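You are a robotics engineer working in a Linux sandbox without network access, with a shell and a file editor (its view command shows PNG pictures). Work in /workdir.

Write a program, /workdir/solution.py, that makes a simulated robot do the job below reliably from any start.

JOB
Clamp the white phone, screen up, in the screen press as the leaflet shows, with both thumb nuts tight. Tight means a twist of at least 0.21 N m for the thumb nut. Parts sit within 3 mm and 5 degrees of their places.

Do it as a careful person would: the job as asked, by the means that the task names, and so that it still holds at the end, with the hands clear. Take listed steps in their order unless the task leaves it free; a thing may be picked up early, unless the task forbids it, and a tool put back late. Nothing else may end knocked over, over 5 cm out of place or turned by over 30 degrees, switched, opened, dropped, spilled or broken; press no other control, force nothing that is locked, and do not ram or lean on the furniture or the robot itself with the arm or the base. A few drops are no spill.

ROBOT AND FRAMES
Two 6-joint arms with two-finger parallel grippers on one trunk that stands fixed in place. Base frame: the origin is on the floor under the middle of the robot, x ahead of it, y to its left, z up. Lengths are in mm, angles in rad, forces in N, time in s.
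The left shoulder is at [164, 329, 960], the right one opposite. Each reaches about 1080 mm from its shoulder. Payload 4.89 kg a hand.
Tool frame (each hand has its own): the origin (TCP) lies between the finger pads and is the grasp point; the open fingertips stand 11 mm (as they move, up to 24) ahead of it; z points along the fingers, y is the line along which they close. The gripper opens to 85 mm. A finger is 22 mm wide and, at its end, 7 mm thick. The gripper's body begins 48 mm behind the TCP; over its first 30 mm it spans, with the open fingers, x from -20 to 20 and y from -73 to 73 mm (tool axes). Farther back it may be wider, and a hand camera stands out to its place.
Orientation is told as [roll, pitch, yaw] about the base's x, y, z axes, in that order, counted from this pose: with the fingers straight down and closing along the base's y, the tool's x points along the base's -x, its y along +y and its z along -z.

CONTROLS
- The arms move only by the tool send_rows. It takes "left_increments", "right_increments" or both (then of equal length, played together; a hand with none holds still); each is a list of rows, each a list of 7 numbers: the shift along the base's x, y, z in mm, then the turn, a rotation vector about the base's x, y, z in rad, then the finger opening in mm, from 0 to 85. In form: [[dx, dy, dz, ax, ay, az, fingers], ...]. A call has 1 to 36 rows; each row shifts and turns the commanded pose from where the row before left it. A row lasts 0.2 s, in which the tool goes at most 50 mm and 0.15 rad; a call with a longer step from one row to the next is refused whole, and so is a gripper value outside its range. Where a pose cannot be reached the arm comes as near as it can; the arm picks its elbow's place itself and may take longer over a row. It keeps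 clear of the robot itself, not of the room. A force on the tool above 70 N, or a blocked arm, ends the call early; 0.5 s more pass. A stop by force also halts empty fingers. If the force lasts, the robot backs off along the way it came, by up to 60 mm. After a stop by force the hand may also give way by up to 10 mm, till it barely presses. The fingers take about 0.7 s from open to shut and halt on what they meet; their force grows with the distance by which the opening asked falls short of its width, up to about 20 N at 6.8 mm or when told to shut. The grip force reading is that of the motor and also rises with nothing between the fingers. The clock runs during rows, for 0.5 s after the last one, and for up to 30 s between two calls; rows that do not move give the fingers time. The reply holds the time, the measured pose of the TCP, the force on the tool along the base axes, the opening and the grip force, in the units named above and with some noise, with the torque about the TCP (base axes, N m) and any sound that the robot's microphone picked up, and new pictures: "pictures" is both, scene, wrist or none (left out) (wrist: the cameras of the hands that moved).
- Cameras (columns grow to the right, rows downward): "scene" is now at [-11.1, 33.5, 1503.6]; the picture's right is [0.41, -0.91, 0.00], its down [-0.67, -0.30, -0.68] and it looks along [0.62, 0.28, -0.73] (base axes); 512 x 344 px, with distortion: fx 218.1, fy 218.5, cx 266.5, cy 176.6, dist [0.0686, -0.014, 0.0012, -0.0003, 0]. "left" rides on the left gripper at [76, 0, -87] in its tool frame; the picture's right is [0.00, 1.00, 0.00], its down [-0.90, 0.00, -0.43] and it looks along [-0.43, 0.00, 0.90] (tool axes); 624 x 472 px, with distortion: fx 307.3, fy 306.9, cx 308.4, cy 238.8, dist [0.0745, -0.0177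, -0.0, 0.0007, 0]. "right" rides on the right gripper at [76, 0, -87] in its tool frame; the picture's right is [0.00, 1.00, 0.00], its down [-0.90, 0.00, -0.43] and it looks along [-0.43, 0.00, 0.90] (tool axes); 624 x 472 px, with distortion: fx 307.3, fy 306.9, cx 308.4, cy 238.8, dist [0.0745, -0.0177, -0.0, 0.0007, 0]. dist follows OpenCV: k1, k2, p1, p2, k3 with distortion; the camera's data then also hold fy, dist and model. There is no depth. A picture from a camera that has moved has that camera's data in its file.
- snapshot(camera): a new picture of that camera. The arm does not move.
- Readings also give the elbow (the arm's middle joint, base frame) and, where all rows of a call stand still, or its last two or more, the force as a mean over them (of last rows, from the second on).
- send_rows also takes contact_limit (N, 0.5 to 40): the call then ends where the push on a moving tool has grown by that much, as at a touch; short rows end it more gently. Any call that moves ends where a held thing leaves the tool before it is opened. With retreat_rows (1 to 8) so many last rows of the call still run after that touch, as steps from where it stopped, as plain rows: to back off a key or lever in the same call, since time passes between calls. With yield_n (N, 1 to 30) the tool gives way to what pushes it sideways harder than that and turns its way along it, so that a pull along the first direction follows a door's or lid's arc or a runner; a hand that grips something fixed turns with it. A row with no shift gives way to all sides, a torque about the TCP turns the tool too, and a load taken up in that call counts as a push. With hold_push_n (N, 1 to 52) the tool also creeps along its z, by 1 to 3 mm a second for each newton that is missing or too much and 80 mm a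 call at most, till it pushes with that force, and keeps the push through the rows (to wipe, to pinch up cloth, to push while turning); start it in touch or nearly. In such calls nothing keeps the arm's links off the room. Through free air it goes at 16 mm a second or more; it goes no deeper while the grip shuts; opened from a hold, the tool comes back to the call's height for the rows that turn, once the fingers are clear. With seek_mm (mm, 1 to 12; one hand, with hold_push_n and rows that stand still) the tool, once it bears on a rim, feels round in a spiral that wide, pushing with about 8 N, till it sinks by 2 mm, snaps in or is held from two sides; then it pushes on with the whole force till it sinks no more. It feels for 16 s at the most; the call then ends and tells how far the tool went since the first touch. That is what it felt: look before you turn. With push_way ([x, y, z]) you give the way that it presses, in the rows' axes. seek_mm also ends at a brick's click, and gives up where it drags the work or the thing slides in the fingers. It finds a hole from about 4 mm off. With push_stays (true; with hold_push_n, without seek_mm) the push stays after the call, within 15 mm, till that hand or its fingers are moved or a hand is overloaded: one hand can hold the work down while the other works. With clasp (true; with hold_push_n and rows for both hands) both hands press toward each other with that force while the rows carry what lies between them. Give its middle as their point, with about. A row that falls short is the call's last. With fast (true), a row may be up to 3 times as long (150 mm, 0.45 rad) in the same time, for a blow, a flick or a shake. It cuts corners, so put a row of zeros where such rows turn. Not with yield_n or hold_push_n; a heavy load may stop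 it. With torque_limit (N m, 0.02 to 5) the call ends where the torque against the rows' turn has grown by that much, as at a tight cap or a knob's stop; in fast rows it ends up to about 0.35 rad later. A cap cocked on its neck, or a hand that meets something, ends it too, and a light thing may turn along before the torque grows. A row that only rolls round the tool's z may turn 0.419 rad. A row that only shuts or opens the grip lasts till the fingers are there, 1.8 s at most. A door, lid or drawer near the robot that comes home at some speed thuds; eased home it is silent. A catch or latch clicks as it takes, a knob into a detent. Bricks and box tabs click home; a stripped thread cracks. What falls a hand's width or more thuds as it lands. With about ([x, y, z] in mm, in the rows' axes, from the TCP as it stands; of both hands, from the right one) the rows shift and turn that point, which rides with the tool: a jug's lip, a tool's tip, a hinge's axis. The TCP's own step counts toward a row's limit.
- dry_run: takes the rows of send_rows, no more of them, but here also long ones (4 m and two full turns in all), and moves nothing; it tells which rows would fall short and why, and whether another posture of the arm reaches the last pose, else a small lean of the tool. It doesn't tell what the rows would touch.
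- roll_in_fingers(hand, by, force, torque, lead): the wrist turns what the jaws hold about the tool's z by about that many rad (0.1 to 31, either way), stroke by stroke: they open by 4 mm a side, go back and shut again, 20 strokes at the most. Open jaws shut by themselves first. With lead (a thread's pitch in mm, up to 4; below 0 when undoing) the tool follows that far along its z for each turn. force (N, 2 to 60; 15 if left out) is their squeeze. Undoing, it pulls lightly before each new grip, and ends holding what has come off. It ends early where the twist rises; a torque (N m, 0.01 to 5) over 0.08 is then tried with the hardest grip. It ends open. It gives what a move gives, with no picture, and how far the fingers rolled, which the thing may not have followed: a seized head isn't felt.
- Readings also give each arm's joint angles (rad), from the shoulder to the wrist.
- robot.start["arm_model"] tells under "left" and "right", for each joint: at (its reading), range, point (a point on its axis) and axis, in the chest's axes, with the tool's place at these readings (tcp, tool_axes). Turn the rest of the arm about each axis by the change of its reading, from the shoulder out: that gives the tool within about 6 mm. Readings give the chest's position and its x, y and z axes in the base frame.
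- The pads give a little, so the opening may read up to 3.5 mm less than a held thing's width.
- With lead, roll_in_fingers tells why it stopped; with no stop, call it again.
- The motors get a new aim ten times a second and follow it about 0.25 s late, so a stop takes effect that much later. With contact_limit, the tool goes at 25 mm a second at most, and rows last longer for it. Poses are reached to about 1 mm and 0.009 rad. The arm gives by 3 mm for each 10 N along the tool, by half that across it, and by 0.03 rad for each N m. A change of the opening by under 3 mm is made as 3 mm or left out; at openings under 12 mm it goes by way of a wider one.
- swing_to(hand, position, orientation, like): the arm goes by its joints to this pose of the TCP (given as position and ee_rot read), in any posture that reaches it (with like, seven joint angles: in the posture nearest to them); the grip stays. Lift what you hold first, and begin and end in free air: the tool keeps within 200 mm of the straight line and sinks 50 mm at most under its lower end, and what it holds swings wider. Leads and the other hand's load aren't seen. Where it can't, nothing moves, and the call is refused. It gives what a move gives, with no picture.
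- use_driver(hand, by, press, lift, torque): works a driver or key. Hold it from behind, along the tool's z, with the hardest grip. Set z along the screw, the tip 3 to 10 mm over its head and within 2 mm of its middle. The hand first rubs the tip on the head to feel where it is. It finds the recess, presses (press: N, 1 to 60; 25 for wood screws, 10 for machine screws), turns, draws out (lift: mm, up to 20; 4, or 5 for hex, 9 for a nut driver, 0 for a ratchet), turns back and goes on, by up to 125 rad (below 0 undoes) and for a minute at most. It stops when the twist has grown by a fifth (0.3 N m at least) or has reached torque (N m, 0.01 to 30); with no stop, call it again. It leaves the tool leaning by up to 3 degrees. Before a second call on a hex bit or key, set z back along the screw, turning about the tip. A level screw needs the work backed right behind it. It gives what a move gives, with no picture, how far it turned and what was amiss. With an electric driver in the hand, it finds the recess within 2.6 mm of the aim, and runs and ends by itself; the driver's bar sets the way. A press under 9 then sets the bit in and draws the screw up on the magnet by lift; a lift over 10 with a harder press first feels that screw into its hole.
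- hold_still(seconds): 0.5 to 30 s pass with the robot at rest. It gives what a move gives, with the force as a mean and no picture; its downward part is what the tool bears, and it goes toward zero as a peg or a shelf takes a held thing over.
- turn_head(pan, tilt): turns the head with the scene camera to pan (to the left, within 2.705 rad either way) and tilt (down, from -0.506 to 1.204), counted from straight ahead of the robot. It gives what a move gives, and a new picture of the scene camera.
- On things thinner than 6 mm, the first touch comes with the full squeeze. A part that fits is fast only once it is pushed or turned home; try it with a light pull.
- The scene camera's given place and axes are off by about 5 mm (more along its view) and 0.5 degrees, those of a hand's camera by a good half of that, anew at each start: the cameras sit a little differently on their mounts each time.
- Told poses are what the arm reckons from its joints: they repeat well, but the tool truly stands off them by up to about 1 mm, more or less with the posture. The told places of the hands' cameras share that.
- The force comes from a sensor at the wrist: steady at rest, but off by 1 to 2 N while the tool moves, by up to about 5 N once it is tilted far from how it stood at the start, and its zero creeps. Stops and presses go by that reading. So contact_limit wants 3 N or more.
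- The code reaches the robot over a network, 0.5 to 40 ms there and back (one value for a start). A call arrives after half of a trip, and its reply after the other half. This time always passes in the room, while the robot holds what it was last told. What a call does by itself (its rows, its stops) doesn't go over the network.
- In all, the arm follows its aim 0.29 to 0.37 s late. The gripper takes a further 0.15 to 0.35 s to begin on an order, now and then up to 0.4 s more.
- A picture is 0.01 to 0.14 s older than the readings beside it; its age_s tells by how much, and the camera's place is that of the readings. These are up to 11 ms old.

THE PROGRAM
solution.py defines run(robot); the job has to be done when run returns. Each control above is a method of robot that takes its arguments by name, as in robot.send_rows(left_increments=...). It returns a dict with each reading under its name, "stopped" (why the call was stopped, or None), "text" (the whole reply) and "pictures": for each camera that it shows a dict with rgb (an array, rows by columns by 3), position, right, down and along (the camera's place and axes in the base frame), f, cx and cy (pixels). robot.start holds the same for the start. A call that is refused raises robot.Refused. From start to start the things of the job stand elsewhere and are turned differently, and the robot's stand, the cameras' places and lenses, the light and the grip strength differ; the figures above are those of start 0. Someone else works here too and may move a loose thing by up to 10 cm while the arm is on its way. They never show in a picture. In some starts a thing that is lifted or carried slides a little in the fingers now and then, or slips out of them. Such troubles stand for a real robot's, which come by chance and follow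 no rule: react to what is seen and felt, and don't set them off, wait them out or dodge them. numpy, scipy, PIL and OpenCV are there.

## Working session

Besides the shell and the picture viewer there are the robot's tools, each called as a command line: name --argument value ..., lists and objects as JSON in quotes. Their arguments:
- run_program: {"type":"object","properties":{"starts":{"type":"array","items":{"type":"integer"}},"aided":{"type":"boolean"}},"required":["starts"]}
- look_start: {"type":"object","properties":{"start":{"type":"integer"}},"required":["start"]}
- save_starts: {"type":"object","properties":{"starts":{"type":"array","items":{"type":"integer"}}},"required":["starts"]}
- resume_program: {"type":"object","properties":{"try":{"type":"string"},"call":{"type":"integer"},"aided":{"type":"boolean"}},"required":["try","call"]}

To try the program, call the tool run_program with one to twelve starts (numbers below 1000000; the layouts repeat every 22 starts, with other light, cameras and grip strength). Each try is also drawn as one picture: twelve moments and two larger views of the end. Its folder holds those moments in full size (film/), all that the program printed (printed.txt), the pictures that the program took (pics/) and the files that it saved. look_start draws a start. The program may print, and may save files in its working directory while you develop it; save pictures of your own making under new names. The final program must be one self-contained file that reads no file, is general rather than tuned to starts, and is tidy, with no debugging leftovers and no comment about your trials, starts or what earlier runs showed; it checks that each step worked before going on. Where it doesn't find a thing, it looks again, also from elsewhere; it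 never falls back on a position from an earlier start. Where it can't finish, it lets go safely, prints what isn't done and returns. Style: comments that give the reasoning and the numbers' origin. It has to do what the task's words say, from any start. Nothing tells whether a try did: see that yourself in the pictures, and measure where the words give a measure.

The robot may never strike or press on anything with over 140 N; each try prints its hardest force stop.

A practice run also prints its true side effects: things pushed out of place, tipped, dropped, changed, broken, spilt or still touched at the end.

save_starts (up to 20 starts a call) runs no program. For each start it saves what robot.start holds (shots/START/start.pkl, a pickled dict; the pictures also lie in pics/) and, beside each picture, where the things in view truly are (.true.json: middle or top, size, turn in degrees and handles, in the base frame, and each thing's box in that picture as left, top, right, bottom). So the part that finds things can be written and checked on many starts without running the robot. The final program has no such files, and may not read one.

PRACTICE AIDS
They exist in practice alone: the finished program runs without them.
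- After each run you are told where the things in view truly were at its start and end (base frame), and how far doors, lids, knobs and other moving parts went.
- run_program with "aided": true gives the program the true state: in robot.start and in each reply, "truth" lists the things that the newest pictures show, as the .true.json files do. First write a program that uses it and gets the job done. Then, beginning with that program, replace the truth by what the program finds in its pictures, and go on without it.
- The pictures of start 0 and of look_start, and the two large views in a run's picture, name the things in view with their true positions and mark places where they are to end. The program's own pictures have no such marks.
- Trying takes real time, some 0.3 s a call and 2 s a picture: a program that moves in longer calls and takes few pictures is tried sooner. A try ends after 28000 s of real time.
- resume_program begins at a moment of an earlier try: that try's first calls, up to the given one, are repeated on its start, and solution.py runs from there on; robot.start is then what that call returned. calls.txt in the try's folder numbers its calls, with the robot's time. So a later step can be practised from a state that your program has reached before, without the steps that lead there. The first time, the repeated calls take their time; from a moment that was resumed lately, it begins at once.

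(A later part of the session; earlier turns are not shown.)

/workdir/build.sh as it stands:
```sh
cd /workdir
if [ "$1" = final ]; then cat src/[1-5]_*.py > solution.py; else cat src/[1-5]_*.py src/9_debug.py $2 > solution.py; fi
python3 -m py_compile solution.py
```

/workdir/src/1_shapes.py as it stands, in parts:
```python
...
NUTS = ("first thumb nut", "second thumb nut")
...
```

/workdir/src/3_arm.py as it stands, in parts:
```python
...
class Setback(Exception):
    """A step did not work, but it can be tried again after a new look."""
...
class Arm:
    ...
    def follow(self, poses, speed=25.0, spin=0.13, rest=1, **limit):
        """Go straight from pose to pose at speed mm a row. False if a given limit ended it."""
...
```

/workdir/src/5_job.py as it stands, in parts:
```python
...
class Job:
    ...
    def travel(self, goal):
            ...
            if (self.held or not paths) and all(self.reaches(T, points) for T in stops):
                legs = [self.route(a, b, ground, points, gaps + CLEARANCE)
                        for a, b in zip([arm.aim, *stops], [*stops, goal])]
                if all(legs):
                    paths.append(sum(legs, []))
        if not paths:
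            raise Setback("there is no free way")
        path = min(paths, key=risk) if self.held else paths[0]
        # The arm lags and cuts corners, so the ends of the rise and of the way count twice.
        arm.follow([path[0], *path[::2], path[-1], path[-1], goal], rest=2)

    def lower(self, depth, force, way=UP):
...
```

```bash
cd /workdir; cat > solution.py <<'EOF'
def run(robot):
    print(robot.start["text"])
    print({k: v for k, v in robot.start.items() if k not in ("pictures", "arm_model", "text")})
    r = robot.snapshot(camera="right")
    print([(t["name"], {k: v for k, v in t.items() if k != "name"}) for t in r.get("truth", []) if "nut" in t["name"]])
    r = robot.snapshot(camera="scene")
    r = robot.hold_still(seconds=1)
    print(r["text"])
EOF
```

```text
(no output)
```

resume_program --try "034_start75" --call 279 --aided true

```text
start 75: the program ran to its end; ended at 663 s after 3 calls; force stops 1, the hardest at 70 N; side effects: sp nut1 is still touched; picture: runs/035_start75/film.png
truly, at the start (base frame, mm): green pad middle [850.0, -118.0, 744.0], turned -32.0 degrees; white phone middle [696.0, -116.0, 745.0], turned -128.0 degrees; red pad middle [899.0, -509.0, 744.0], turned -152.0 degrees; pressure plate middle [727.0, -439.0, 748.0], turned -87.0 degrees; bridge bar middle [639.0, -326.0, 745.0], turned -96.0 degrees; thumb nut middle [985.0, -360.0, 747.0], turned -126.0 degrees; thumb nut middle [988.0, -156.0, 747.0], turned 40.0 degrees; cleaning tray middle [800.0, 85.0, 754.0], turned -90.0 degrees
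truly, at the end (base frame, mm): green pad middle [868.0, -315.0, 756.0], turned -90.0 degrees; white phone middle [868.0, -314.0, 765.0], turned -90.0 degrees; red pad middle [869.0, -314.0, 773.0], turned -90.0 degrees; pressure plate middle [868.0, -315.0, 785.0], turned -90.0 degrees; bridge bar middle [868.0, -315.0, 798.0], turned -90.0 degrees; thumb nut middle [792.0, -130.0, 747.0], turned 38.0 degrees; cleaning tray middle [800.0, 85.0, 754.0], turned -90.0 degrees; lab stool middle [894.0, -83.0, 280.0], turned 20.0 degrees; leaflet middle [1144.0, -377.0, 873.0], turned -93.0 degrees; microfibre cloth middle [823.0, 395.0, 742.0], its own corners [[644.0, 527.0, 741.0], [687.0, 218.0, 741.0], [1002.0, 266.0, 741.0], [957.0, 567.0, 741.0]], 99% lying open; swab tube middle [718.0, 630.0, 779.0], turned -90.0 degrees
, 'size': [132.0, 60.0, 8.0], 'yaw': -90.0, 'tilt': 0, 'foot_top_z': [769.0, 777.0]}, {'name': 'pressure plate', 'centre': [868.0, -315.0, 785.0], 'size': [132.0, 60.0, 16.0], 'yaw': -90.0, 'tilt': 0, 'foot_top_z': [777.0, 793.0]}, {'name': 'bridge bar', 'centre': [868.0, -315.0, 798.0], 'size': [212.0, 24.0, 10.0], 'yaw': -90.0, 'tilt': 0, 'foot_top_z': [793.0, 803.0]}, {'name': 'thumb nut', 'centre': [868.0, -225.0, 811.0], 'size': [29.0, 29.0, 15.0], 'yaw': 59.0, 'tilt': 0, 'foot_top_z': [804.0, 819.0]}, {'name': 'thumb nut', 'centre': [792.0, -130.0, 747.0], 'size': [29.0, 29.0, 15.0], 'yaw': 38.0, 'tilt': 0, 'foot_top_z': [740.0, 755.0]}, {'name': 'cleaning tray', 'centre': [800.0, 85.0, 754.0], 'size': [205.0, 278.0, 28.0], 'yaw': -90.0, 'tilt': 0, 'foot_top_z': [740.0, 768.0]}, {'name': 'lab stool', 'centre': [894.0, -83.0, 280.0], 'size': [473.0, 454.0, 560.0], 'yaw': 20.0, 'tilt': 0, 'foot_top_z': [0.0, 560.0]}, {'name': 'leaflet', 'centre':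 [1144.0, -377.0, 873.0], 'size': [420.0, 193.0, 265.0], 'yaw': -93.0, 'tilt': 0, 'foot_top_z': [740.0, 1005.0]}, {'name': 'microfibre cloth', 'centre': [823.0, 395.0, 742.0], 'corners': [[957.0, 567.0, 741.0], [644.0, 527.0, 741.0], [687.0, 218.0, 741.0], [1002.0, 266.0, 741.0]], 'top_z': 753.0, 'own_corners': [[644.0, 527.0, 741.0], [687.0, 218.0, 741.0], [1002.0, 266.0, 741.0], [957.0, 567.0, 741.0]], 'lies_open': 0.99}, {'name': 'swab tube', 'centre': [718.0, 630.0, 779.0], 'size': [19.0, 19.0, 78.0], 'yaw': -90.0, 'tilt': 0, 'foot_top_z': [740.0, 818.0]}]}
[('thumb nut', {'centre': [792.0, -130.0, 747.0], 'size': [29.0, 29.0, 15.0], 'yaw': 38.0, 'tilt': 0, 'foot_top_z': [740.0, 755.0]})]
clock: 662.8
left_position: [574.8, 370.6, 1095.7]
left_ee_rot: [-0.002, 0.002, 0.649]
left_force: [0.0, 0.1, 0.4]
left_mean force: [-0.18, -0.04, 0.48]
left_ft_torque: [-0.02, 0.01, 0.0]
left_opening: 85.2
left_finger_force: 0.2
left_joint angles: [-0.168, 0.024, 0.0, 1.669, 1.691, 1.569, 0.48]
left_elbow: [71.0, 415.3, 1385.0]
right_position: [790.7, -130.8, 777.2]
right_ee_rot: [0.003, -0.001, 0.255]
right_force: [0.0, 0.3, -0.4]
right_mean force: [-0.14, 0.14, -0.33]
right_ft_torque: [-0.06, -0.01, -0.03]
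right_opening: 26.8
right_finger_force: 0.2
right_joint angles: [0.204, 0.915, 0.0, 1.192, 2.108, 1.567, -0.051]
right_elbow: [387.9, -345.1, 1219.2]
chest position: [-0.2, -0.1, 960.0]
chest axes: [[1.0, 0.0, 0.0], [0.0, 1.0, 0.0], [0.0, 0.0, 1.0]]
head pan, tilt: [-0.367, 0.757]
stops so far: 1, the hardest at 70 N
```

```bash
cd /workdir; cp solution.py dev/probe75.py; cp old/v21/solution.py solution.py; ls runs | tail -3
```

```text
034_start78
034_start79
035_start75
```

```bash
cd /workdir; head -30 runs/035_start75/printed.txt | cut -c1-600; ls runs/035_start75/pics | tail -8
```

```text
clock: 661.3
left_position: [574.7, 370.6, 1095.8]
left_ee_rot: [-0.002, 0.002, 0.649]
left_force: [-0.3, -0.4, 0.5]
left_ft_torque: [0.06, -0.04, 0.0]
left_opening: 85.2
left_finger_force: 0.0
left_joint angles: [-0.168, 0.023, 0.0, 1.669, 1.691, 1.569, 0.48]
left_elbow: [71.0, 415.3, 1385.0]
right_position: [791.0, -130.6, 776.7]
right_ee_rot: [0.003, -0.001, 0.255]
right_force: [0.2, 0.3, -0.1]
right_ft_torque: [-0.01, 0.02, 0.0]
right_opening: 28.1
right_finger_force: 0.1
right_joint angles: [0.204, 0.916, 0.0, 1.19, 2.108, 1.567, -0.051]
right_elbow: [389.0, -345.1, 1219.3]
right joints allow a turn about the tool's z of: [2.967, -2.967]
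chest position: [-0.2, -0.1, 960.0]
chest axes: [[1.0, 0.0, 0.0], [0.0, 1.0, 0.0], [0.0, 0.0, 1.0]]
head pan, tilt: [-0.367, 0.757]
stops so far: 1, the hardest at 70 N
stopped in row 13 (right hand): the force on the tool passed its limit at 70 N (the readings are from after the stop); the commanded pose is now the measured one
{'stopped': 'stopped in row 13 (right hand): the force on the tool passed its limit at 70 N (the readings are from after the stop); the commanded pose is now the measured one', 'clock': 661.3, 'left_position': [574.7, 370.6, 1095.8], 'left_ee_rot': [-0.002, 0.002, 0.649], 'left_force': [-0.3, -0.4, 0.5], 'left_ft_torque': [0.06, -0.04, 0.0], 'left_opening': 85.2, 'left_finger_force': 0.0, 'left_joint angles': [-0.168, 0.023, 0.0, 1.669, 1.691, 1.569, 0.48], 'left_elbow': [71.0, 415.3, 1385.0], 'right_position': [791.0, -130.6, 776.7], 'right_ee_rot': [0.003, -0.001, 0.255], 'right_force': [0.2
[('thumb nut', {'centre': [792.0, -130.0, 747.0], 'size': [29.0, 29.0, 15.0], 'yaw': 38.0, 'tilt': 0, 'foot_top_z': [740.0, 755.0]})]
clock: 662.8
left_position: [574.8, 370.6, 1095.7]
left_ee_rot: [-0.002, 0.002, 0.649]
left_force: [0.0, 0.1, 0.4]
left_mean force: [-0.18, -0.04, 0.48]
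320_right.json
320_right.png
321_scene.json
321_scene.png
```

```bash
cd /workdir; python3 - <<'EOF'
exec(open('/workdir/dev/ed.py').read())
print(open('/workdir/dev/ed.py').read())
s=open('src/5_job.py').read()
a='''        # The arm lags and cuts corners, so the ends of the rise and of the way count twice.
        arm.follow([path[0], *path[::2], path[-1], path[-1], goal], rest=2)
'''
b='''        # A nut that slides down in the fingers would meet the bench, so a touch ends its way.
        limit = {"contact_limit": 12} if self.held in NUTS else {}
        # The arm lags and cuts corners, so the ends of the rise and of the way count twice.
        if not arm.follow([path[0], *path[::2], path[-1], path[-1], goal], rest=2, **limit):
            raise Setback(f"the {self.held} met something on its way")
'''
assert s.count(a)==1
open('src/5_job.py','w').write(s.replace(a,b))
EOF
sh build.sh; python3 dev/t32.py | tail -2
```

```text
def sub(f,a,b,n=1):
    f='/workdir/src/'+f; s=open(f).read(); assert s.count(a)>=1,(f,a); assert n!=1 or s.count(a)==1,(f,a,s.count(a)); open(f,'w').write(s.replace(a,b))
def between(f,a,b,new):
    f='/workdir/src/'+f; s=open(f).read(); i=s.index(a); j=s.index(b,i) if b else len(s); open(f,'w').write(s[:i]+new+s[j:])
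def append(f,new):
    open('/workdir/src/'+f,'a').write(new)

40 [ 88.94  -1.77 111.34] [  0.23   0.13 164.49] fingers 24.5 body 62.6 [-15.   14.  -14.4] [ 70.72 -11.19 125.77]
41 [ 88.94  -1.77 111.34] [  0.23   0.13 164.49] fingers 24.5 body 62.6 [-15.   14.  -14.4] [ 70.72 -11.19 125.77]
```

run_program --starts '[47,53,54,56,57,60,62,70,73,75,78,79]'

```text
start 47: the program ran to its end; ended at 990 s after 404 calls; force stops 0; side effects: none; picture: runs/036_start47/film.png
truly, at the start (base frame, mm): green pad middle [923.0, -48.0, 744.0], turned -172.0 degrees; white phone middle [723.0, -116.0, 745.0], turned -89.0 degrees; red pad middle [848.0, -401.0, 744.0], turned -80.0 degrees; pressure plate middle [727.0, -296.0, 748.0], turned -90.0 degrees; bridge bar middle [652.0, -288.0, 745.0], turned -86.0 degrees; thumb nut middle [946.0, -408.0, 747.0], turned -175.0 degrees; thumb nut middle [938.0, -248.0, 747.0], turned -50.0 degrees
truly, at the end (base frame, mm): green pad middle [869.0, -216.0, 756.0], turned 90.0 degrees; white phone middle [869.0, -215.0, 765.0], turned -90.0 degrees; red pad middle [868.0, -215.0, 773.0], turned -90.0 degrees; pressure plate middle [868.0, -215.0, 785.0], turned -90.0 degrees; bridge bar middle [868.0, -215.0, 798.0], turned -90.0 degrees; thumb nut middle [868.0, -125.0, 811.0], turned -143.0 degrees; thumb nut middle [868.0, -305.0, 811.0], turned -9.0 degrees; microfibre cloth middle [823.0, 495.0, 742.0], its own corners [[644.0, 627.0, 741.0], [687.0, 318.0, 741.0], [1002.0, 366.0, 741.0], [957.0, 667.0, 741.0]], 99% lying open; swab tube middle [718.0, 730.0, 779.0], turned -90.0 degrees
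fitting the second thumb nut: stopped in row 2 (right hand): the held thing left the tool; the commanded pose is now the measured one; trying again
The second thumb nut bore 0.43 N m.
The first thumb nut bore 0.44 N m.
The second thumb nut bore 0.44 N m.
The first thumb nut bore 0.42 N m.
The second thumb nut bore 0.32 N m.
The first thumb nut bore 0.28 N m.
The phone is clamped and both thumb nuts are tight.

start 53: the program ran to its end; ended at 1349 s after 673 calls; force stops 0; side effects: none; picture: runs/036_start53/film.png
truly, at the start (base frame, mm): green pad middle [850.0, -118.0, 744.0], turned -32.0 degrees; white phone middle [696.0, -116.0, 745.0], turned -128.0 degrees; red pad middle [899.0, -509.0, 744.0], turned -152.0 degrees; pressure plate middle [727.0, -439.0, 748.0], turned -87.0 degrees; bridge bar middle [639.0, -326.0, 745.0], turned -96.0 degrees; thumb nut middle [985.0, -360.0, 747.0], turned -126.0 degrees; thumb nut middle [988.0, -156.0, 747.0], turned 40.0 degrees; cleaning tray middle [800.0, 85.0, 754.0], turned -90.0 degrees
truly, at the end (base frame, mm): green pad middle [868.0, -316.0, 756.0], turned -90.0 degrees; white phone middle [868.0, -315.0, 765.0], turned -90.0 degrees; red pad middle [867.0, -316.0, 773.0], turned -90.0 degrees; pressure plate middle [867.0, -316.0, 785.0], turned -90.0 degrees; bridge bar middle [867.0, -316.0, 798.0], turned -90.0 degrees; thumb nut middle [868.0, -225.0, 810.0], turned -157.0 degrees; thumb nut middle [868.0, -405.0, 811.0], turned 98.0 degrees; microfibre cloth middle [823.0, 395.0, 742.0], its own corners [[644.0, 527.0, 741.0], [687.0, 218.0, 741.0], [1002.0, 266.0, 741.0], [957.0, 567.0, 741.0]], 99% lying open; swab tube middle [718.0, 630.0, 779.0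], turned -90.0 degrees
fitting the phone: the phone is not where it was; trying again
The second thumb nut bore 0.36 N m.
The first thumb nut bore 0.40 N m.
The second thumb nut bore 0.39 N m.
The first thumb nut bore 0.39 N m.
The second thumb nut bore 0.31 N m.
The first thumb nut bore 0.34 N m.
The phone is clamped and both thumb nuts are tight.

start 54: the program ran to its end; ended at 1194 s after 596 calls; force stops 0; side effects: none; picture: runs/036_start54/film.png
truly, at the start (base frame, mm): green pad middle [882.0, -21.0, 744.0], turned -29.0 degrees; white phone middle [753.0, -9.0, 745.0], turned -92.0 degrees; red pad middle [821.0, -446.0, 744.0], turned -87.0 degrees; pressure plate middle [715.0, -312.0, 748.0], turned -173.0 degrees; bridge bar middle [678.0, -140.0, 745.0], turned 90.0 degrees; thumb nut middle [752.0, -158.0, 747.0], turned 54.0 degrees; thumb nut middle [627.0, -176.0, 747.0], turned 81.0 degrees; cleaning tray middle [800.0, 185.0, 754.0], turned -90.0 degrees
truly, at the end (base frame, mm): green pad middle [868.0, -215.0, 756.0], turned -90.0 degrees; white phone middle [869.0, -214.0, 765.0], turned -90.0 degrees; red pad middle [868.0, -214.0, 773.0], turned -90.0 degrees; pressure plate middle [869.0, -214.0, 785.0], turned -90.0 degrees; bridge bar middle [869.0, -214.0, 798.0], turned 90.0 degrees; thumb nut middle [868.0, -125.0, 811.0], turned 74.0 degrees; thumb nut middle [868.0, -305.0, 811.0], turned 68.0 degrees; leaflet middle [1033.0, -331.0, 873.0], turned -103.0 degrees; microfibre cloth middle [823.0, 495.0, 742.0], its own corners [[644.0, 627.0, 741.0], [687.0, 318.0, 741.0], [1002.0, 366.0, 741.0], [957.0, 667.0, 741.0]], 99% lying open
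The second thumb nut bore 0.39 N m.
The first thumb nut bore 0.42 N m.
The second thumb nut bore 0.41 N m.
The first thumb nut bore 0.41 N m.
The second thumb nut bore 0.30 N m.
The first thumb nut bore 0.27 N m.
The phone is clamped and both thumb nuts are tight.

start 56: the program ran to its end; ended at 1204 s after 536 calls; force stops 0; side effects: none; picture: runs/036_start56/film.png
truly, at the start (base frame, mm): green pad middle [873.0, -2.0, 744.0], turned -151.0 degrees; white phone middle [745.0, -91.0, 745.0], turned -93.0 degrees; red pad middle [888.0, -399.0, 744.0], turned 131.0 degrees; pressure plate middle [677.0, -400.0, 748.0], turned -17.0 degrees; bridge bar middle [662.0, -66.0, 745.0], turned 97.0 degrees; thumb nut middle [932.0, -127.0, 747.0], turned -16.0 degrees; thumb nut middle [750.0, -199.0, 747.0], turned -97.0 degrees
truly, at the end (base frame, mm): green pad middle [869.0, -215.0, 756.0], turned -90.0 degrees; white phone middle [869.0, -215.0, 765.0], turned -90.0 degrees; red pad middle [869.0, -215.0, 773.0], turned 90.0 degrees; pressure plate middle [869.0, -216.0, 785.0], turned -90.0 degrees; bridge bar middle [869.0, -215.0, 798.0], turned 90.0 degrees; thumb nut middle [868.0, -125.0, 811.0], turned 63.0 degrees; thumb nut middle [868.0, -305.0, 810.0], turned -122.0 degrees; swab tube middle [718.0, 730.0, 779.0], turned -90.0 degrees; microfibre cloth middle [823.0, 495.0, 742.0], its own corners [[644.0, 627.0, 741.0], [687.0, 318.0, 741.0], [1002.0, 366.0, 741.0], [957.0, 667.0, 741.0]], 99% lying open
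fitting the pressure plate: stopped in row 16 (right hand): the held thing left the tool; the commanded pose is now the measured one; trying again
The second thumb nut bore 0.42 N m.
The first thumb nut bore 0.43 N m.
The second thumb nut bore 0.46 N m.
The first thumb nut bore 0.42 N m.
The second thumb nut bore 0.30 N m.
The first thumb nut bore 0.30 N m.
The phone is clamped and both thumb nuts are tight.

start 57: the program ran to its end; ended at 1198 s after 575 calls; force stops 0; side effects: none; picture: runs/036_start57/film.png
truly, at the start (base frame, mm): green pad middle [836.0, -25.0, 744.0], turned 169.0 degrees; white phone middle [735.0, -171.0, 745.0], turned -99.0 degrees; red pad middle [954.0, -410.0, 744.0], turned 22.0 degrees; pressure plate middle [742.0, -342.0, 748.0], turned -82.0 degrees; bridge bar middle [666.0, -395.0, 745.0], turned 86.0 degrees; thumb nut middle [951.0, -237.0, 747.0], turned -16.0 degrees; thumb nut middle [970.0, -306.0, 747.0], turned 126.0 degrees; cleaning tray middle [800.0, 185.0, 754.0], turned -90.0 degrees
truly, at the end (base frame, mm): green pad middle [868.0, -216.0, 756.0], turned 90.0 degrees; white phone middle [868.0, -214.0, 765.0], turned -90.0 degrees; red pad middle [868.0, -215.0, 773.0], turned 90.0 degrees; pressure plate middle [869.0, -214.0, 785.0], turned -90.0 degrees; bridge bar middle [868.0, -215.0, 798.0], turned 90.0 degrees; thumb nut middle [868.0, -125.0, 811.0], turned 107.0 degrees; thumb nut middle [868.0, -305.0, 810.0], turned 70.0 degrees; swab tube middle [718.0, 730.0, 779.0], turned -90.0 degrees; microfibre cloth middle [823.0, 495.0, 742.0], its own corners [[644.0, 627.0, 741.0], [687.0, 318.0, 741.0], [1002.0, 366.0, 741.0], [957.0, 667.0, 741.0]], 99%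 lying open; dust brush middle [708.0, 815.0, 781.0], turned -90.0 degrees; air blower middle [838.0, 735.0, 792.0], turned -90.0 degrees
The second thumb nut bore 0.40 N m.
The first thumb nut bore 0.42 N m.
The second thumb nut bore 0.37 N m.
The first thumb nut bore 0.40 N m.
The second thumb nut bore 0.32 N m.
The first thumb nut bore 0.27 N m.
The phone is clamped and both thumb nuts are tight.

start 60: the program ran to its end; ended at 1465 s after 689 calls; force stops 0; side effects: none; picture: runs/036_start60/film.png
truly, at the start (base frame, mm): green pad middle [909.0, -83.0, 744.0], turned -126.0 degrees; white phone middle [762.0, -90.0, 745.0], turned 43.0 degrees; red pad middle [891.0, -470.0, 744.0], turned 114.0 degrees; pressure plate middle [729.0, -390.0, 748.0], turned -91.0 degrees; bridge bar middle [641.0, -430.0, 745.0], turned 106.0 degrees; thumb nut middle [793.0, -363.0, 747.0], turned 87.0 degrees; thumb nut middle [699.0, -235.0, 747.0], turned 46.0 degrees
truly, at the end (base frame, mm): green pad middle [868.0, -264.0, 756.0], turned -90.0 degrees; white phone middle [867.0, -265.0, 764.0], turned 90.0 degrees; red pad middle [867.0, -265.0, 773.0], turned 90.0 degrees; pressure plate middle [867.0, -266.0, 785.0], turned -90.0 degrees; bridge bar middle [867.0, -264.0, 797.0], turned 90.0 degrees; thumb nut middle [868.0, -175.0, 809.0], turned 62.0 degrees; thumb nut middle [868.0, -355.0, 811.0], turned 171.0 degrees; microfibre cloth middle [823.0, 445.0, 742.0], its own corners [[644.0, 577.0, 741.0], [687.0, 268.0, 741.0], [1002.0, 316.0, 741.0], [957.0, 617.0, 741.0]], 99% lying open
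fitting the pressure plate: stopped in row 5 (right hand): the held thing left the tool; the commanded pose is now the measured one; trying again
fitting the bridge bar: stopped in row 5 (right hand): the held thing left the tool; the commanded pose is now the measured one; trying again
fitting the first thumb nut: stopped in row 24 (right hand): the held thing left the tool; the commanded pose is now the measured one; trying again
The second thumb nut bore 0.42 N m.
The first thumb nut bore 0.41 N m.
The second thumb nut bore 0.42 N m.
The first thumb nut bore 0.41 N m.
The second thumb nut bore 0.27 N m.
The first thumb nut bore 0.32 N m.
The phone is clamped and both thumb nuts are tight.

start 62: the program ran to its end; ended at 982 s after 393 calls; force stops 0; side effects: none; picture: runs/036_start62/film.png
truly, at the start (base frame, mm): green pad middle [937.0, -43.0, 744.0], turned 137.0 degrees; white phone middle [762.0, -69.0, 745.0], turned -141.0 degrees; red pad middle [865.0, -454.0, 744.0], turned 82.0 degrees; pressure plate middle [725.0, -325.0, 748.0], turned -90.0 degrees; bridge bar middle [635.0, -229.0, 745.0], turned -92.0 degrees; thumb nut middle [694.0, -191.0, 747.0], turned 93.0 degrees; thumb nut middle [736.0, -444.0, 747.0], turned 15.0 degrees; cleaning tray middle [800.0, 185.0, 754.0], turned -90.0 degrees
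truly, at the end (base frame, mm): green pad middle [868.0, -215.0, 756.0], turned 90.0 degrees; white phone middle [869.0, -215.0, 765.0], turned -90.0 degrees; red pad middle [868.0, -215.0, 773.0], turned 90.0 degrees; pressure plate middle [869.0, -215.0, 785.0], turned -90.0 degrees; bridge bar middle [868.0, -215.0, 798.0], turned -91.0 degrees; thumb nut middle [868.0, -125.0, 811.0], turned -88.0 degrees; thumb nut middle [868.0, -305.0, 810.0], turned -60.0 degrees; microfibre cloth middle [823.0, 495.0, 742.0], its own corners [[644.0, 627.0, 741.0], [687.0, 318.0, 741.0], [1002.0, 366.0, 741.0], [957.0, 667.0, 741.0]], 99% lying open
The second thumb nut bore 0.43 N m.
The first thumb nut bore 0.42 N m.
The second thumb nut bore 0.45 N m.
The first thumb nut bore 0.44 N m.
The second thumb nut bore 0.37 N m.
The first thumb nut bore 0.35 N m.
The phone is clamped and both thumb nuts are tight.

start 70: the program ran to its end; ended at 1016 s after 389 calls; force stops 0; side effects: none; picture: runs/036_start70/film.png
truly, at the start (base frame, mm): green pad middle [877.0, -30.0, 744.0], turned -87.0 degrees; white phone middle [725.0, -156.0, 745.0], turned -83.0 degrees; red pad middle [871.0, -452.0, 744.0], turned 133.0 degrees; pressure plate middle [732.0, -421.0, 748.0], turned 108.0 degrees; bridge bar middle [644.0, -87.0, 745.0], turned -98.0 degrees; thumb nut middle [966.0, -184.0, 747.0], turned 62.0 degrees; thumb nut middle [980.0, -133.0, 747.0], turned 98.0 degrees; cleaning tray middle [800.0, 185.0, 754.0], turned -90.0 degrees
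truly, at the end (base frame, mm): green pad middle [868.0, -215.0, 756.0], turned -90.0 degrees; white phone middle [868.0, -215.0, 765.0], turned -90.0 degrees; red pad middle [868.0, -216.0, 773.0], turned 90.0 degrees; pressure plate middle [868.0, -215.0, 785.0], turned 90.0 degrees; bridge bar middle [868.0, -215.0, 798.0], turned -91.0 degrees; thumb nut middle [868.0, -305.0, 811.0], turned -38.0 degrees; thumb nut middle [868.0, -125.0, 810.0], turned -47.0 degrees; swab tube middle [718.0, 730.0, 779.0], turned -90.0 degrees; microfibre cloth middle [823.0, 495.0, 742.0], its own corners [[644.0, 627.0, 741.0], [687.0, 318.0, 741.0], [1002.0, 366.0, 741.0], [957.0, 667.0, 741.0]], 99% lying open; dust brush middle [708.0, 815.0, 781.0], turned -90.0 degrees; air blower middle [838.0, 735.0, 792.0], turned -90.0 degrees
fitting the red pad: stopped in row 21 (right hand): the held thing left the tool; the commanded pose is now the measured one; trying again
The second thumb nut bore 0.45 N m.
The first thumb nut bore 0.46 N m.
The second thumb nut bore 0.44 N m.
The first thumb nut bore 0.44 N m.
The second thumb nut bore 0.28 N m.
The first thumb nut bore 0.28 N m.
The phone is clamped and both thumb nuts are tight.

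start 73: the program ran to its end; ended at 934 s after 361 calls; force stops 0; side effects: none; picture: runs/036_start73/film.png
truly, at the start (base frame, mm): green pad middle [905.0, -67.0, 744.0], turned 3.0 degrees; white phone middle [745.0, -22.0, 745.0], turned 108.0 degrees; red pad middle [956.0, -479.0, 744.0], turned -99.0 degrees; pressure plate middle [719.0, -426.0, 748.0], turned -22.0 degrees; bridge bar middle [690.0, -222.0, 745.0], turned -82.0 degrees; thumb nut middle [782.0, -171.0, 747.0], turned 155.0 degrees; thumb nut middle [773.0, -277.0, 747.0], turned -130.0 degrees; cleaning tray middle [800.0, 185.0, 754.0], turned -90.0 degrees
truly, at the end (base frame, mm): green pad middle [867.0, -215.0, 756.0], turned 90.0 degrees; white phone middle [868.0, -215.0, 765.0], turned 90.0 degrees; red pad middle [868.0, -215.0, 773.0], turned -90.0 degrees; pressure plate middle [869.0, -215.0, 785.0], turned -90.0 degrees; bridge bar middle [869.0, -215.0, 798.0], turned -90.0 degrees; thumb nut middle [868.0, -125.0, 811.0], turned -151.0 degrees; thumb nut middle [868.0, -305.0, 811.0], turned -140.0 degrees; swab tube middle [718.0, 730.0, 779.0], turned -90.0 degrees; microfibre cloth middle [823.0, 495.0, 742.0], its own corners [[644.0, 627.0, 741.0], [687.0, 318.0, 741.0], [1002.0, 366.0, 741.0], [957.0, 667.0, 741.0]], 99% lying open
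fitting the green pad: the green pad cannot be set in as it is held; trying again
The second thumb nut bore 0.47 N m.
The first thumb nut bore 0.44 N m.
The second thumb nut bore 0.44 N m.
The first thumb nut bore 0.43 N m.
The second thumb nut bore 0.40 N m.
The first thumb nut bore 0.40 N m.
The phone is clamped and both thumb nuts are tight.

start 75: the program ran to its end; ended at 966 s after 389 calls; force stops 0; side effects: none; picture: runs/036_start75/film.png
truly, at the start (base frame, mm): green pad middle [850.0, -118.0, 744.0], turned -32.0 degrees; white phone middle [696.0, -116.0, 745.0], turned -128.0 degrees; red pad middle [899.0, -509.0, 744.0], turned -152.0 degrees; pressure plate middle [727.0, -439.0, 748.0], turned -87.0 degrees; bridge bar middle [639.0, -326.0, 745.0], turned -96.0 degrees; thumb nut middle [985.0, -360.0, 747.0], turned -126.0 degrees; thumb nut middle [988.0, -156.0, 747.0], turned 40.0 degrees; cleaning tray middle [800.0, 85.0, 754.0], turned -90.0 degrees
truly, at the end (base frame, mm): green pad middle [868.0, -315.0, 756.0], turned -90.0 degrees; white phone middle [868.0, -315.0, 765.0], turned -90.0 degrees; red pad middle [868.0, -315.0, 773.0], turned -90.0 degrees; pressure plate middle [868.0, -315.0, 785.0], turned -90.0 degrees; bridge bar middle [868.0, -315.0, 798.0], turned -90.0 degrees; thumb nut middle [868.0, -225.0, 811.0], turned -36.0 degrees; thumb nut middle [868.0, -405.0, 810.0], turned -8.0 degrees; microfibre cloth middle [823.0, 395.0, 742.0], its own corners [[644.0, 527.0, 741.0], [687.0, 218.0, 741.0], [1002.0, 266.0, 741.0], [957.0, 567.0, 741.0]], 99% lying open; swab tube middle [718.0, 630.0, 779.0], turned -90.0 degrees
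The second thumb nut bore 0.45 N m.
The first thumb nut bore 0.49 N m.
The second thumb nut bore 0.52 N m.
The first thumb nut bore 0.43 N m.
The second thumb nut bore 0.26 N m.
The first thumb nut bore 0.31 N m.
The phone is clamped and both thumb nuts are tight.

start 78: the program ran to its end; ended at 1222 s after 517 calls; force stops 0; side effects: none; picture: runs/036_start78/film.png
truly, at the start (base frame, mm): green pad middle [873.0, -2.0, 744.0], turned -151.0 degrees; white phone middle [745.0, -91.0, 745.0], turned -93.0 degrees; red pad middle [888.0, -399.0, 744.0], turned 131.0 degrees; pressure plate middle [677.0, -400.0, 748.0], turned -17.0 degrees; bridge bar middle [662.0, -66.0, 745.0], turned 97.0 degrees; thumb nut middle [932.0, -127.0, 747.0], turned -16.0 degrees; thumb nut middle [750.0, -199.0, 747.0], turned -97.0 degrees; cleaning tray middle [800.0, 185.0, 754.0], turned -90.0 degrees
truly, at the end (base frame, mm): green pad middle [867.0, -215.0, 756.0], turned -90.0 degrees; white phone middle [869.0, -214.0, 764.0], turned -90.0 degrees; red pad middle [869.0, -215.0, 773.0], turned 90.0 degrees; pressure plate middle [869.0, -214.0, 785.0], turned -90.0 degrees; bridge bar middle [868.0, -216.0, 797.0], turned 90.0 degrees; thumb nut middle [868.0, -125.0, 811.0], turned 58.0 degrees; thumb nut middle [868.0, -305.0, 809.0], turned -119.0 degrees; swab tube middle [718.0, 730.0, 779.0], turned -90.0 degrees; microfibre cloth middle [823.0, 495.0, 742.0], its own corners [[644.0, 627.0, 741.0], [687.0, 318.0, 741.0], [1002.0, 366.0, 741.0], [957.0, 667.0, 741.0]], 99% lying open; dust brush middle [708.0, 815.0, 781.0], turned -90.0 degrees; air blower middle [838.0, 735.0, 792.0], turned -90.0 degrees
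The second thumb nut bore 0.49 N m.
The first thumb nut bore 0.52 N m.
The second thumb nut bore 0.43 N m.
The first thumb nut bore 0.50 N m.
The second thumb nut bore 0.30 N m.
The first thumb nut bore 0.25 N m.
The second thumb nut bore 0.45 N m.
The first thumb nut bore 0.47 N m.
The second thumb nut bore 0.42 N m.
The first thumb nut bore 0.47 N m.
The second thumb nut bore 0.29 N m.
The first thumb nut bore 0.33 N m.
The phone is clamped and both thumb nuts are tight.

start 79: the program ran to its end; ended at 1197 s after 516 calls; force stops 0; side effects: none; picture: runs/036_start79/film.png
truly, at the start (base frame, mm): green pad middle [836.0, -25.0, 744.0], turned 169.0 degrees; white phone middle [735.0, -171.0, 745.0], turned -99.0 degrees; red pad middle [954.0, -410.0, 744.0], turned 22.0 degrees; pressure plate middle [742.0, -342.0, 748.0], turned -82.0 degrees; bridge bar middle [666.0, -395.0, 745.0], turned 86.0 degrees; thumb nut middle [951.0, -237.0, 747.0], turned -16.0 degrees; thumb nut middle [970.0, -306.0, 747.0], turned 126.0 degrees; cleaning tray middle [800.0, 185.0, 754.0], turned -90.0 degrees
truly, at the end (base frame, mm): green pad middle [869.0, -216.0, 756.0], turned 90.0 degrees; white phone middle [868.0, -215.0, 765.0], turned -90.0 degrees; red pad middle [868.0, -215.0, 773.0], turned 90.0 degrees; pressure plate middle [868.0, -215.0, 785.0], turned -90.0 degrees; bridge bar middle [868.0, -215.0, 798.0], turned 90.0 degrees; thumb nut middle [868.0, -125.0, 811.0], turned 19.0 degrees; thumb nut middle [868.0, -305.0, 811.0], turned -101.0 degrees; swab tube middle [718.0, 730.0, 779.0], turned -90.0 degrees; microfibre cloth middle [823.0, 495.0, 742.0], its own corners [[644.0, 627.0, 741.0], [687.0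, 318.0, 741.0], [1002.0, 366.0, 741.0], [957.0, 667.0, 741.0]], 99% lying open
fitting the second thumb nut: stopped in row 8 (right hand): the held thing left the tool; the commanded pose is now the measured one; trying again
fitting the second thumb nut: the second thumb nut has slid far in the fingers; trying again
The second thumb nut bore 0.42 N m.
The first thumb nut bore 0.43 N m.
The second thumb nut bore 0.42 N m.
The first thumb nut bore 0.43 N m.
The second thumb nut bore 0.29 N m.
The first thumb nut bore 0.31 N m.
The phone is clamped and both thumb nuts are tight.
```

```bash
cd /workdir; grep draw_up runs/036_start78/log.txt | cut -c1-420; echo; grep -h "met something\|!!" runs/036_start*/log.txt | cut -c1-170; echo; grep -n -B8 -A14 "slid far" runs/036_start79/log.txt | cut -c1-220; echo; grep -n -B4 -A8 "cannot be set" runs/036_start73/log.txt | cut -c1-220
```

```text
 881.4 #284 draw_up Q second 1.00 steps 6 [] -> [] grip 40.6: 5 10 62 55 50 45
 903.5 #300 draw_up Q first  1.00 steps 10 [] -> [] grip 41.2: 3 14 10 4 -8 -3 29 47 73 71
 918.0 #309 draw_up Q second 1.00 steps 4 [] -> [] grip 41.1: 7 64 62 59
 938.0 #324 draw_up Q first  1.00 steps 10 [] -> [] grip 41.1: 8 17 11 6 -8 -9 22 47 70 72
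 953.7 #334 draw_up Q second 1.00 steps 3 [] -> [] grip 40.9: 4 64 58
1046.3 #418 draw_up Q first  0.00 steps 76 [] -> [] grip 40.3: 4 7 8 7 7 7 8 8 13 12 13 15 14 13 13 15 14 15 13 16 12 9 6 0 2 14 16 16 16 17 15 16 18 17 19 17 18 18 18 20 20 18 20 21 21 20 19 23 21 22 22 23 24 21 24 23 23 27 24 22 25 23 22 26 26 25 28 29 24 26 27 24 23 26 22 25
1112.8 #443 draw_up Q second 1.00 steps 5 [] -> [] grip 40.6: 10 44 53 46 44
1148.7 #472 draw_up Q first  1.00 steps 23 [] -> [] grip 40.6: 2 9 17 22 20 17 13 7 -1 -4 0 18 26 27 27 32 29 28 22 19 30 70 77
1164.7 #482 draw_up Q second 1.00 steps 4 [] -> [] grip 41.4: 7 63 60 56
1179.3 #491 draw_up Q first  1.00 steps 4 [] -> [] grip 40.7: 12 69 64 60
1195.1 #502 draw_up Q second 1.00 steps 3 [] -> [] grip 40.8: 13 64 59
1208.9 #511 draw_up Q first  1.00 steps 3 [] -> [] grip 40.4: 4 70 65

 529.4 #208 !! follow stopped in row 2 (right hand): the held thing left the tool; the commanded pose is now the measured one
 106.0 #45  !! pick the phone is not where it was
 286.6 #136 !! follow stopped in row 16 (right hand): the held thing left the tool; the commanded pose is now the measured one
 193.8 #100 !! follow stopped in row 5 (right hand): the held thing left the tool; the commanded pose is now the measured one
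 276.3 #141 !! follow stopped in row 5 (right hand): the held thing left the tool; the commanded pose is now the measured one
 372.9 #182 !! follow stopped in row 24 (right hand): the held thing left the tool; the commanded pose is now the measured one
 156.4 #72  !! follow stopped in row 21 (right hand): the held thing left the tool; the commanded pose is now the measured one
  72.5 #28  !! set_in the green pad cannot be set in as it is held
 499.2 #205 !! follow stopped in row 8 (right hand): the held thing left the tool; the commanded pose is now the measured one
 683.1 #282 !! line_up the second thumb nut has slid far in the fingers

125- 671.8 #268     send_rows {'contact_limit': 12} [] [868.6, -303.3, 852.3]  F [-0.2, 0.3, -0.8] T [-0.05, 0.0, 0.01] 28.3
126- 671.8 #269 measure_held slid [ 3.07 -0.2  -2.08] [ 0.  -3.6 -0. ] at [92.6  -0.33 82.96] [  0.   -3.7 -15. ] m 0.95
127- 674.4 #272 measure_held slid [ 3.    0.1  -2.12] [-0.  -3.6  0. ] at [90.33  0.13 85.26] [  0.1  -0.3 -15. ] m 0.94
128- 675.9 #273     send_rows {'contact_limit': 7} [] [868.4, -302.7, 847.3]  F [-0.6, 0.5, 2.4] T [-0.01, -0.01, 0.01] 28.3
129- 675.9 #274 measure_held slid [ 2.8   0.02 -2.24] [ 0.  -3.8  0. ] at [90.11  0.31 77.65] [  0.2  -0.4 -15. ] m 0.92
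130- 681.8 #279     send_rows {'contact_limit': 7} ['stopped in row 4 (right .. as asked'] [868.7, -302.3, 843.4]  F [-0.4, 0.3, -0.1] T [-0.09, -0.02, 0.01] 26.8
131- 681.8 #280 measure_held slid [ 0.89 -0.09 -3.45] [ -0.1 -17.9   0. ] at [87.33  1.15 72.66] [  0.1 -13.7 -15.2] m 1.00
132- 683.1 #282 measure_held slid [ 0.8  -0.13 -3.47] [ -0.2 -17.9   0.1] at [86.73  1.23 77.64] [  0.  -13.7 -15.2] m 1.00
133: 683.1 #282 !! line_up the second thumb nut has slid far in the fingers
134- 685.9 #284 most_level [ 0.   0.  -0.1] [0. 0. 0.]
135- 693.2 #285     send_rows {'contact_limit': 12} [] [865.9, -357.9, 774.1]  F [-0.3, -0.3, -0.6] T [0.02, -0.02, 0.01] 26.8
136- 694.6 #286     send_rows {'contact_limit': 8} ['stopped in row 4 (right .. as asked'] [866.2, -357.9, 773.6]  F [-0.3, -0.3, 0.9] T [0.02, -0.03, 0.01] 26.8
137- 697.3 #288 put_aside () done 
138- 697.3 #288 recover () done 
139- 716.7 #295 triangulate second thumb nut guess [145.3   -2.75   0.04] -> [145.09  -2.27  -0.07] [  1.1   0.7 -22.6]
140- 716.7 #295 locate second thumb nut [ 865.46 -359.29  739.92] [   1.1    0.7 -112.5] local [145.09  -2.27  -0.07] [  1.1   0.7 -22.6]
141- 734.7 #303     send_rows {'contact_limit': 8} [] [865.0, -359.2, 767.5]  F [-0.5, -0.4, 0.2] T [0.03, -0.04, 0.02] 41.2
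142- 737.6 #306 measure_held slid [-0.22 -0.03  0.12] [0.  0.2 0. ] at [144.47  -1.61   6.11] [  0.    0.3 -52.6] m 0.96
143- 737.6 #306 pick second thumb nut exact=True askew=False cost 0.0 w 29.1 stance [-0.  0. 43.] grasp [ 0.25  0.11 27.82] [   0.2   -0.  -179.9] open 26.8 slack 118 side 48
144- 744.5 #307     send_rows {'contact_limit': 12} [] [867.2, -304.6, 852.9]  F [0.4, -0.3, -0.5] T [0.04, 0.08, 0.01] 26.8
145- 744.5 #308 measure_held slid [-0.41  0.11  0.18] [-0.   0.3 -0. ] at [89.94 -0.2  85.27] [  0.3   0.  -15.4] m 0.88
146- 746.1 #309     send_rows {'contact_limit': 7} [] [867.2, -304.5, 844.2]  F [-0.8, -0.4, 0.1] T [0.04, -0.09, 0.03] 26.8
147- 746.1 #310 measure_held slid [-0.03  0.08  0.19] [-0.   0.3 -0. ] at [90.2  -0.33 76.58] [  0.3   0.1 -15.4] m 0.91

4-  59.6 #19  locate green pad [904.88 -67.32 738.73] [ 0.1 -0.   3.1] local [-147.55   37.     -0.55] [ 0.1 -0.  93.1]
5-  68.5 #25      send_rows {'contact_limit': 8} [] [923.7, -66.5, 762.3]  F [-0.7, -0.9, 0.4] T [0.09, -0.08, 0.06] 71.4
6-  72.5 #28  measure_held slid [ 0.43  0.17 -0.99] [-0.1 -0.4  0. ] at [-147.73   37.09   31.09] [-0.1 -0.4 93.1] m 0.89
7-  72.5 #28  pick green pad exact=True askew=False cost 4.0 w 59.4 stance [ 20.  -4. -11.] grasp [19.07  0.01 23.54] [  0.1 -20.2   0.1] open 56.9 slack 66 side 308
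8:  72.5 #28  !! set_in the green pad cannot be set in as it is held
9-  75.5 #30  most_level [ 0.   0.  -0.4] [0. 0. 0.]
10-  82.1 #32      send_rows {'contact_limit': 8} [] [884.2, -16.5, 763.0]  F [-1.3, -0.8, 5.4] T [0.04, -0.06, 0.04] 56.9
11-  85.3 #34  put_aside () done 
12-  85.3 #34  recover () done 
13-  90.0 #37  locate green pad [866.48 -21.93 738.88] [-0.1  0.2 18.1] local [-192.95   -1.4    -0.41] [ -0.1   0.2 108.1]
14-  98.0 #42      send_rows {'contact_limit': 8} [] [866.9, -21.7, 759.4]  F [-0.2, -0.4, 0.2] T [0.07, -0.02, 0.0] 71.4
15- 101.8 #45  measure_held slid [ 0.03  0.73 -0.48] [-0.  -0.3 -0. ] at [-193.51   -2.01   30.5 ] [ -0.   -0.3 108.2] m 1.00
16- 101.8 #45  pick green pad exact=True askew=False cost 0.0 w 59.4 stance [0. 0. 0.] grasp [ 0.56 -0.   21.34] [ 0.  -0.  -0.1] open 56.9 slack 24 side 353
```

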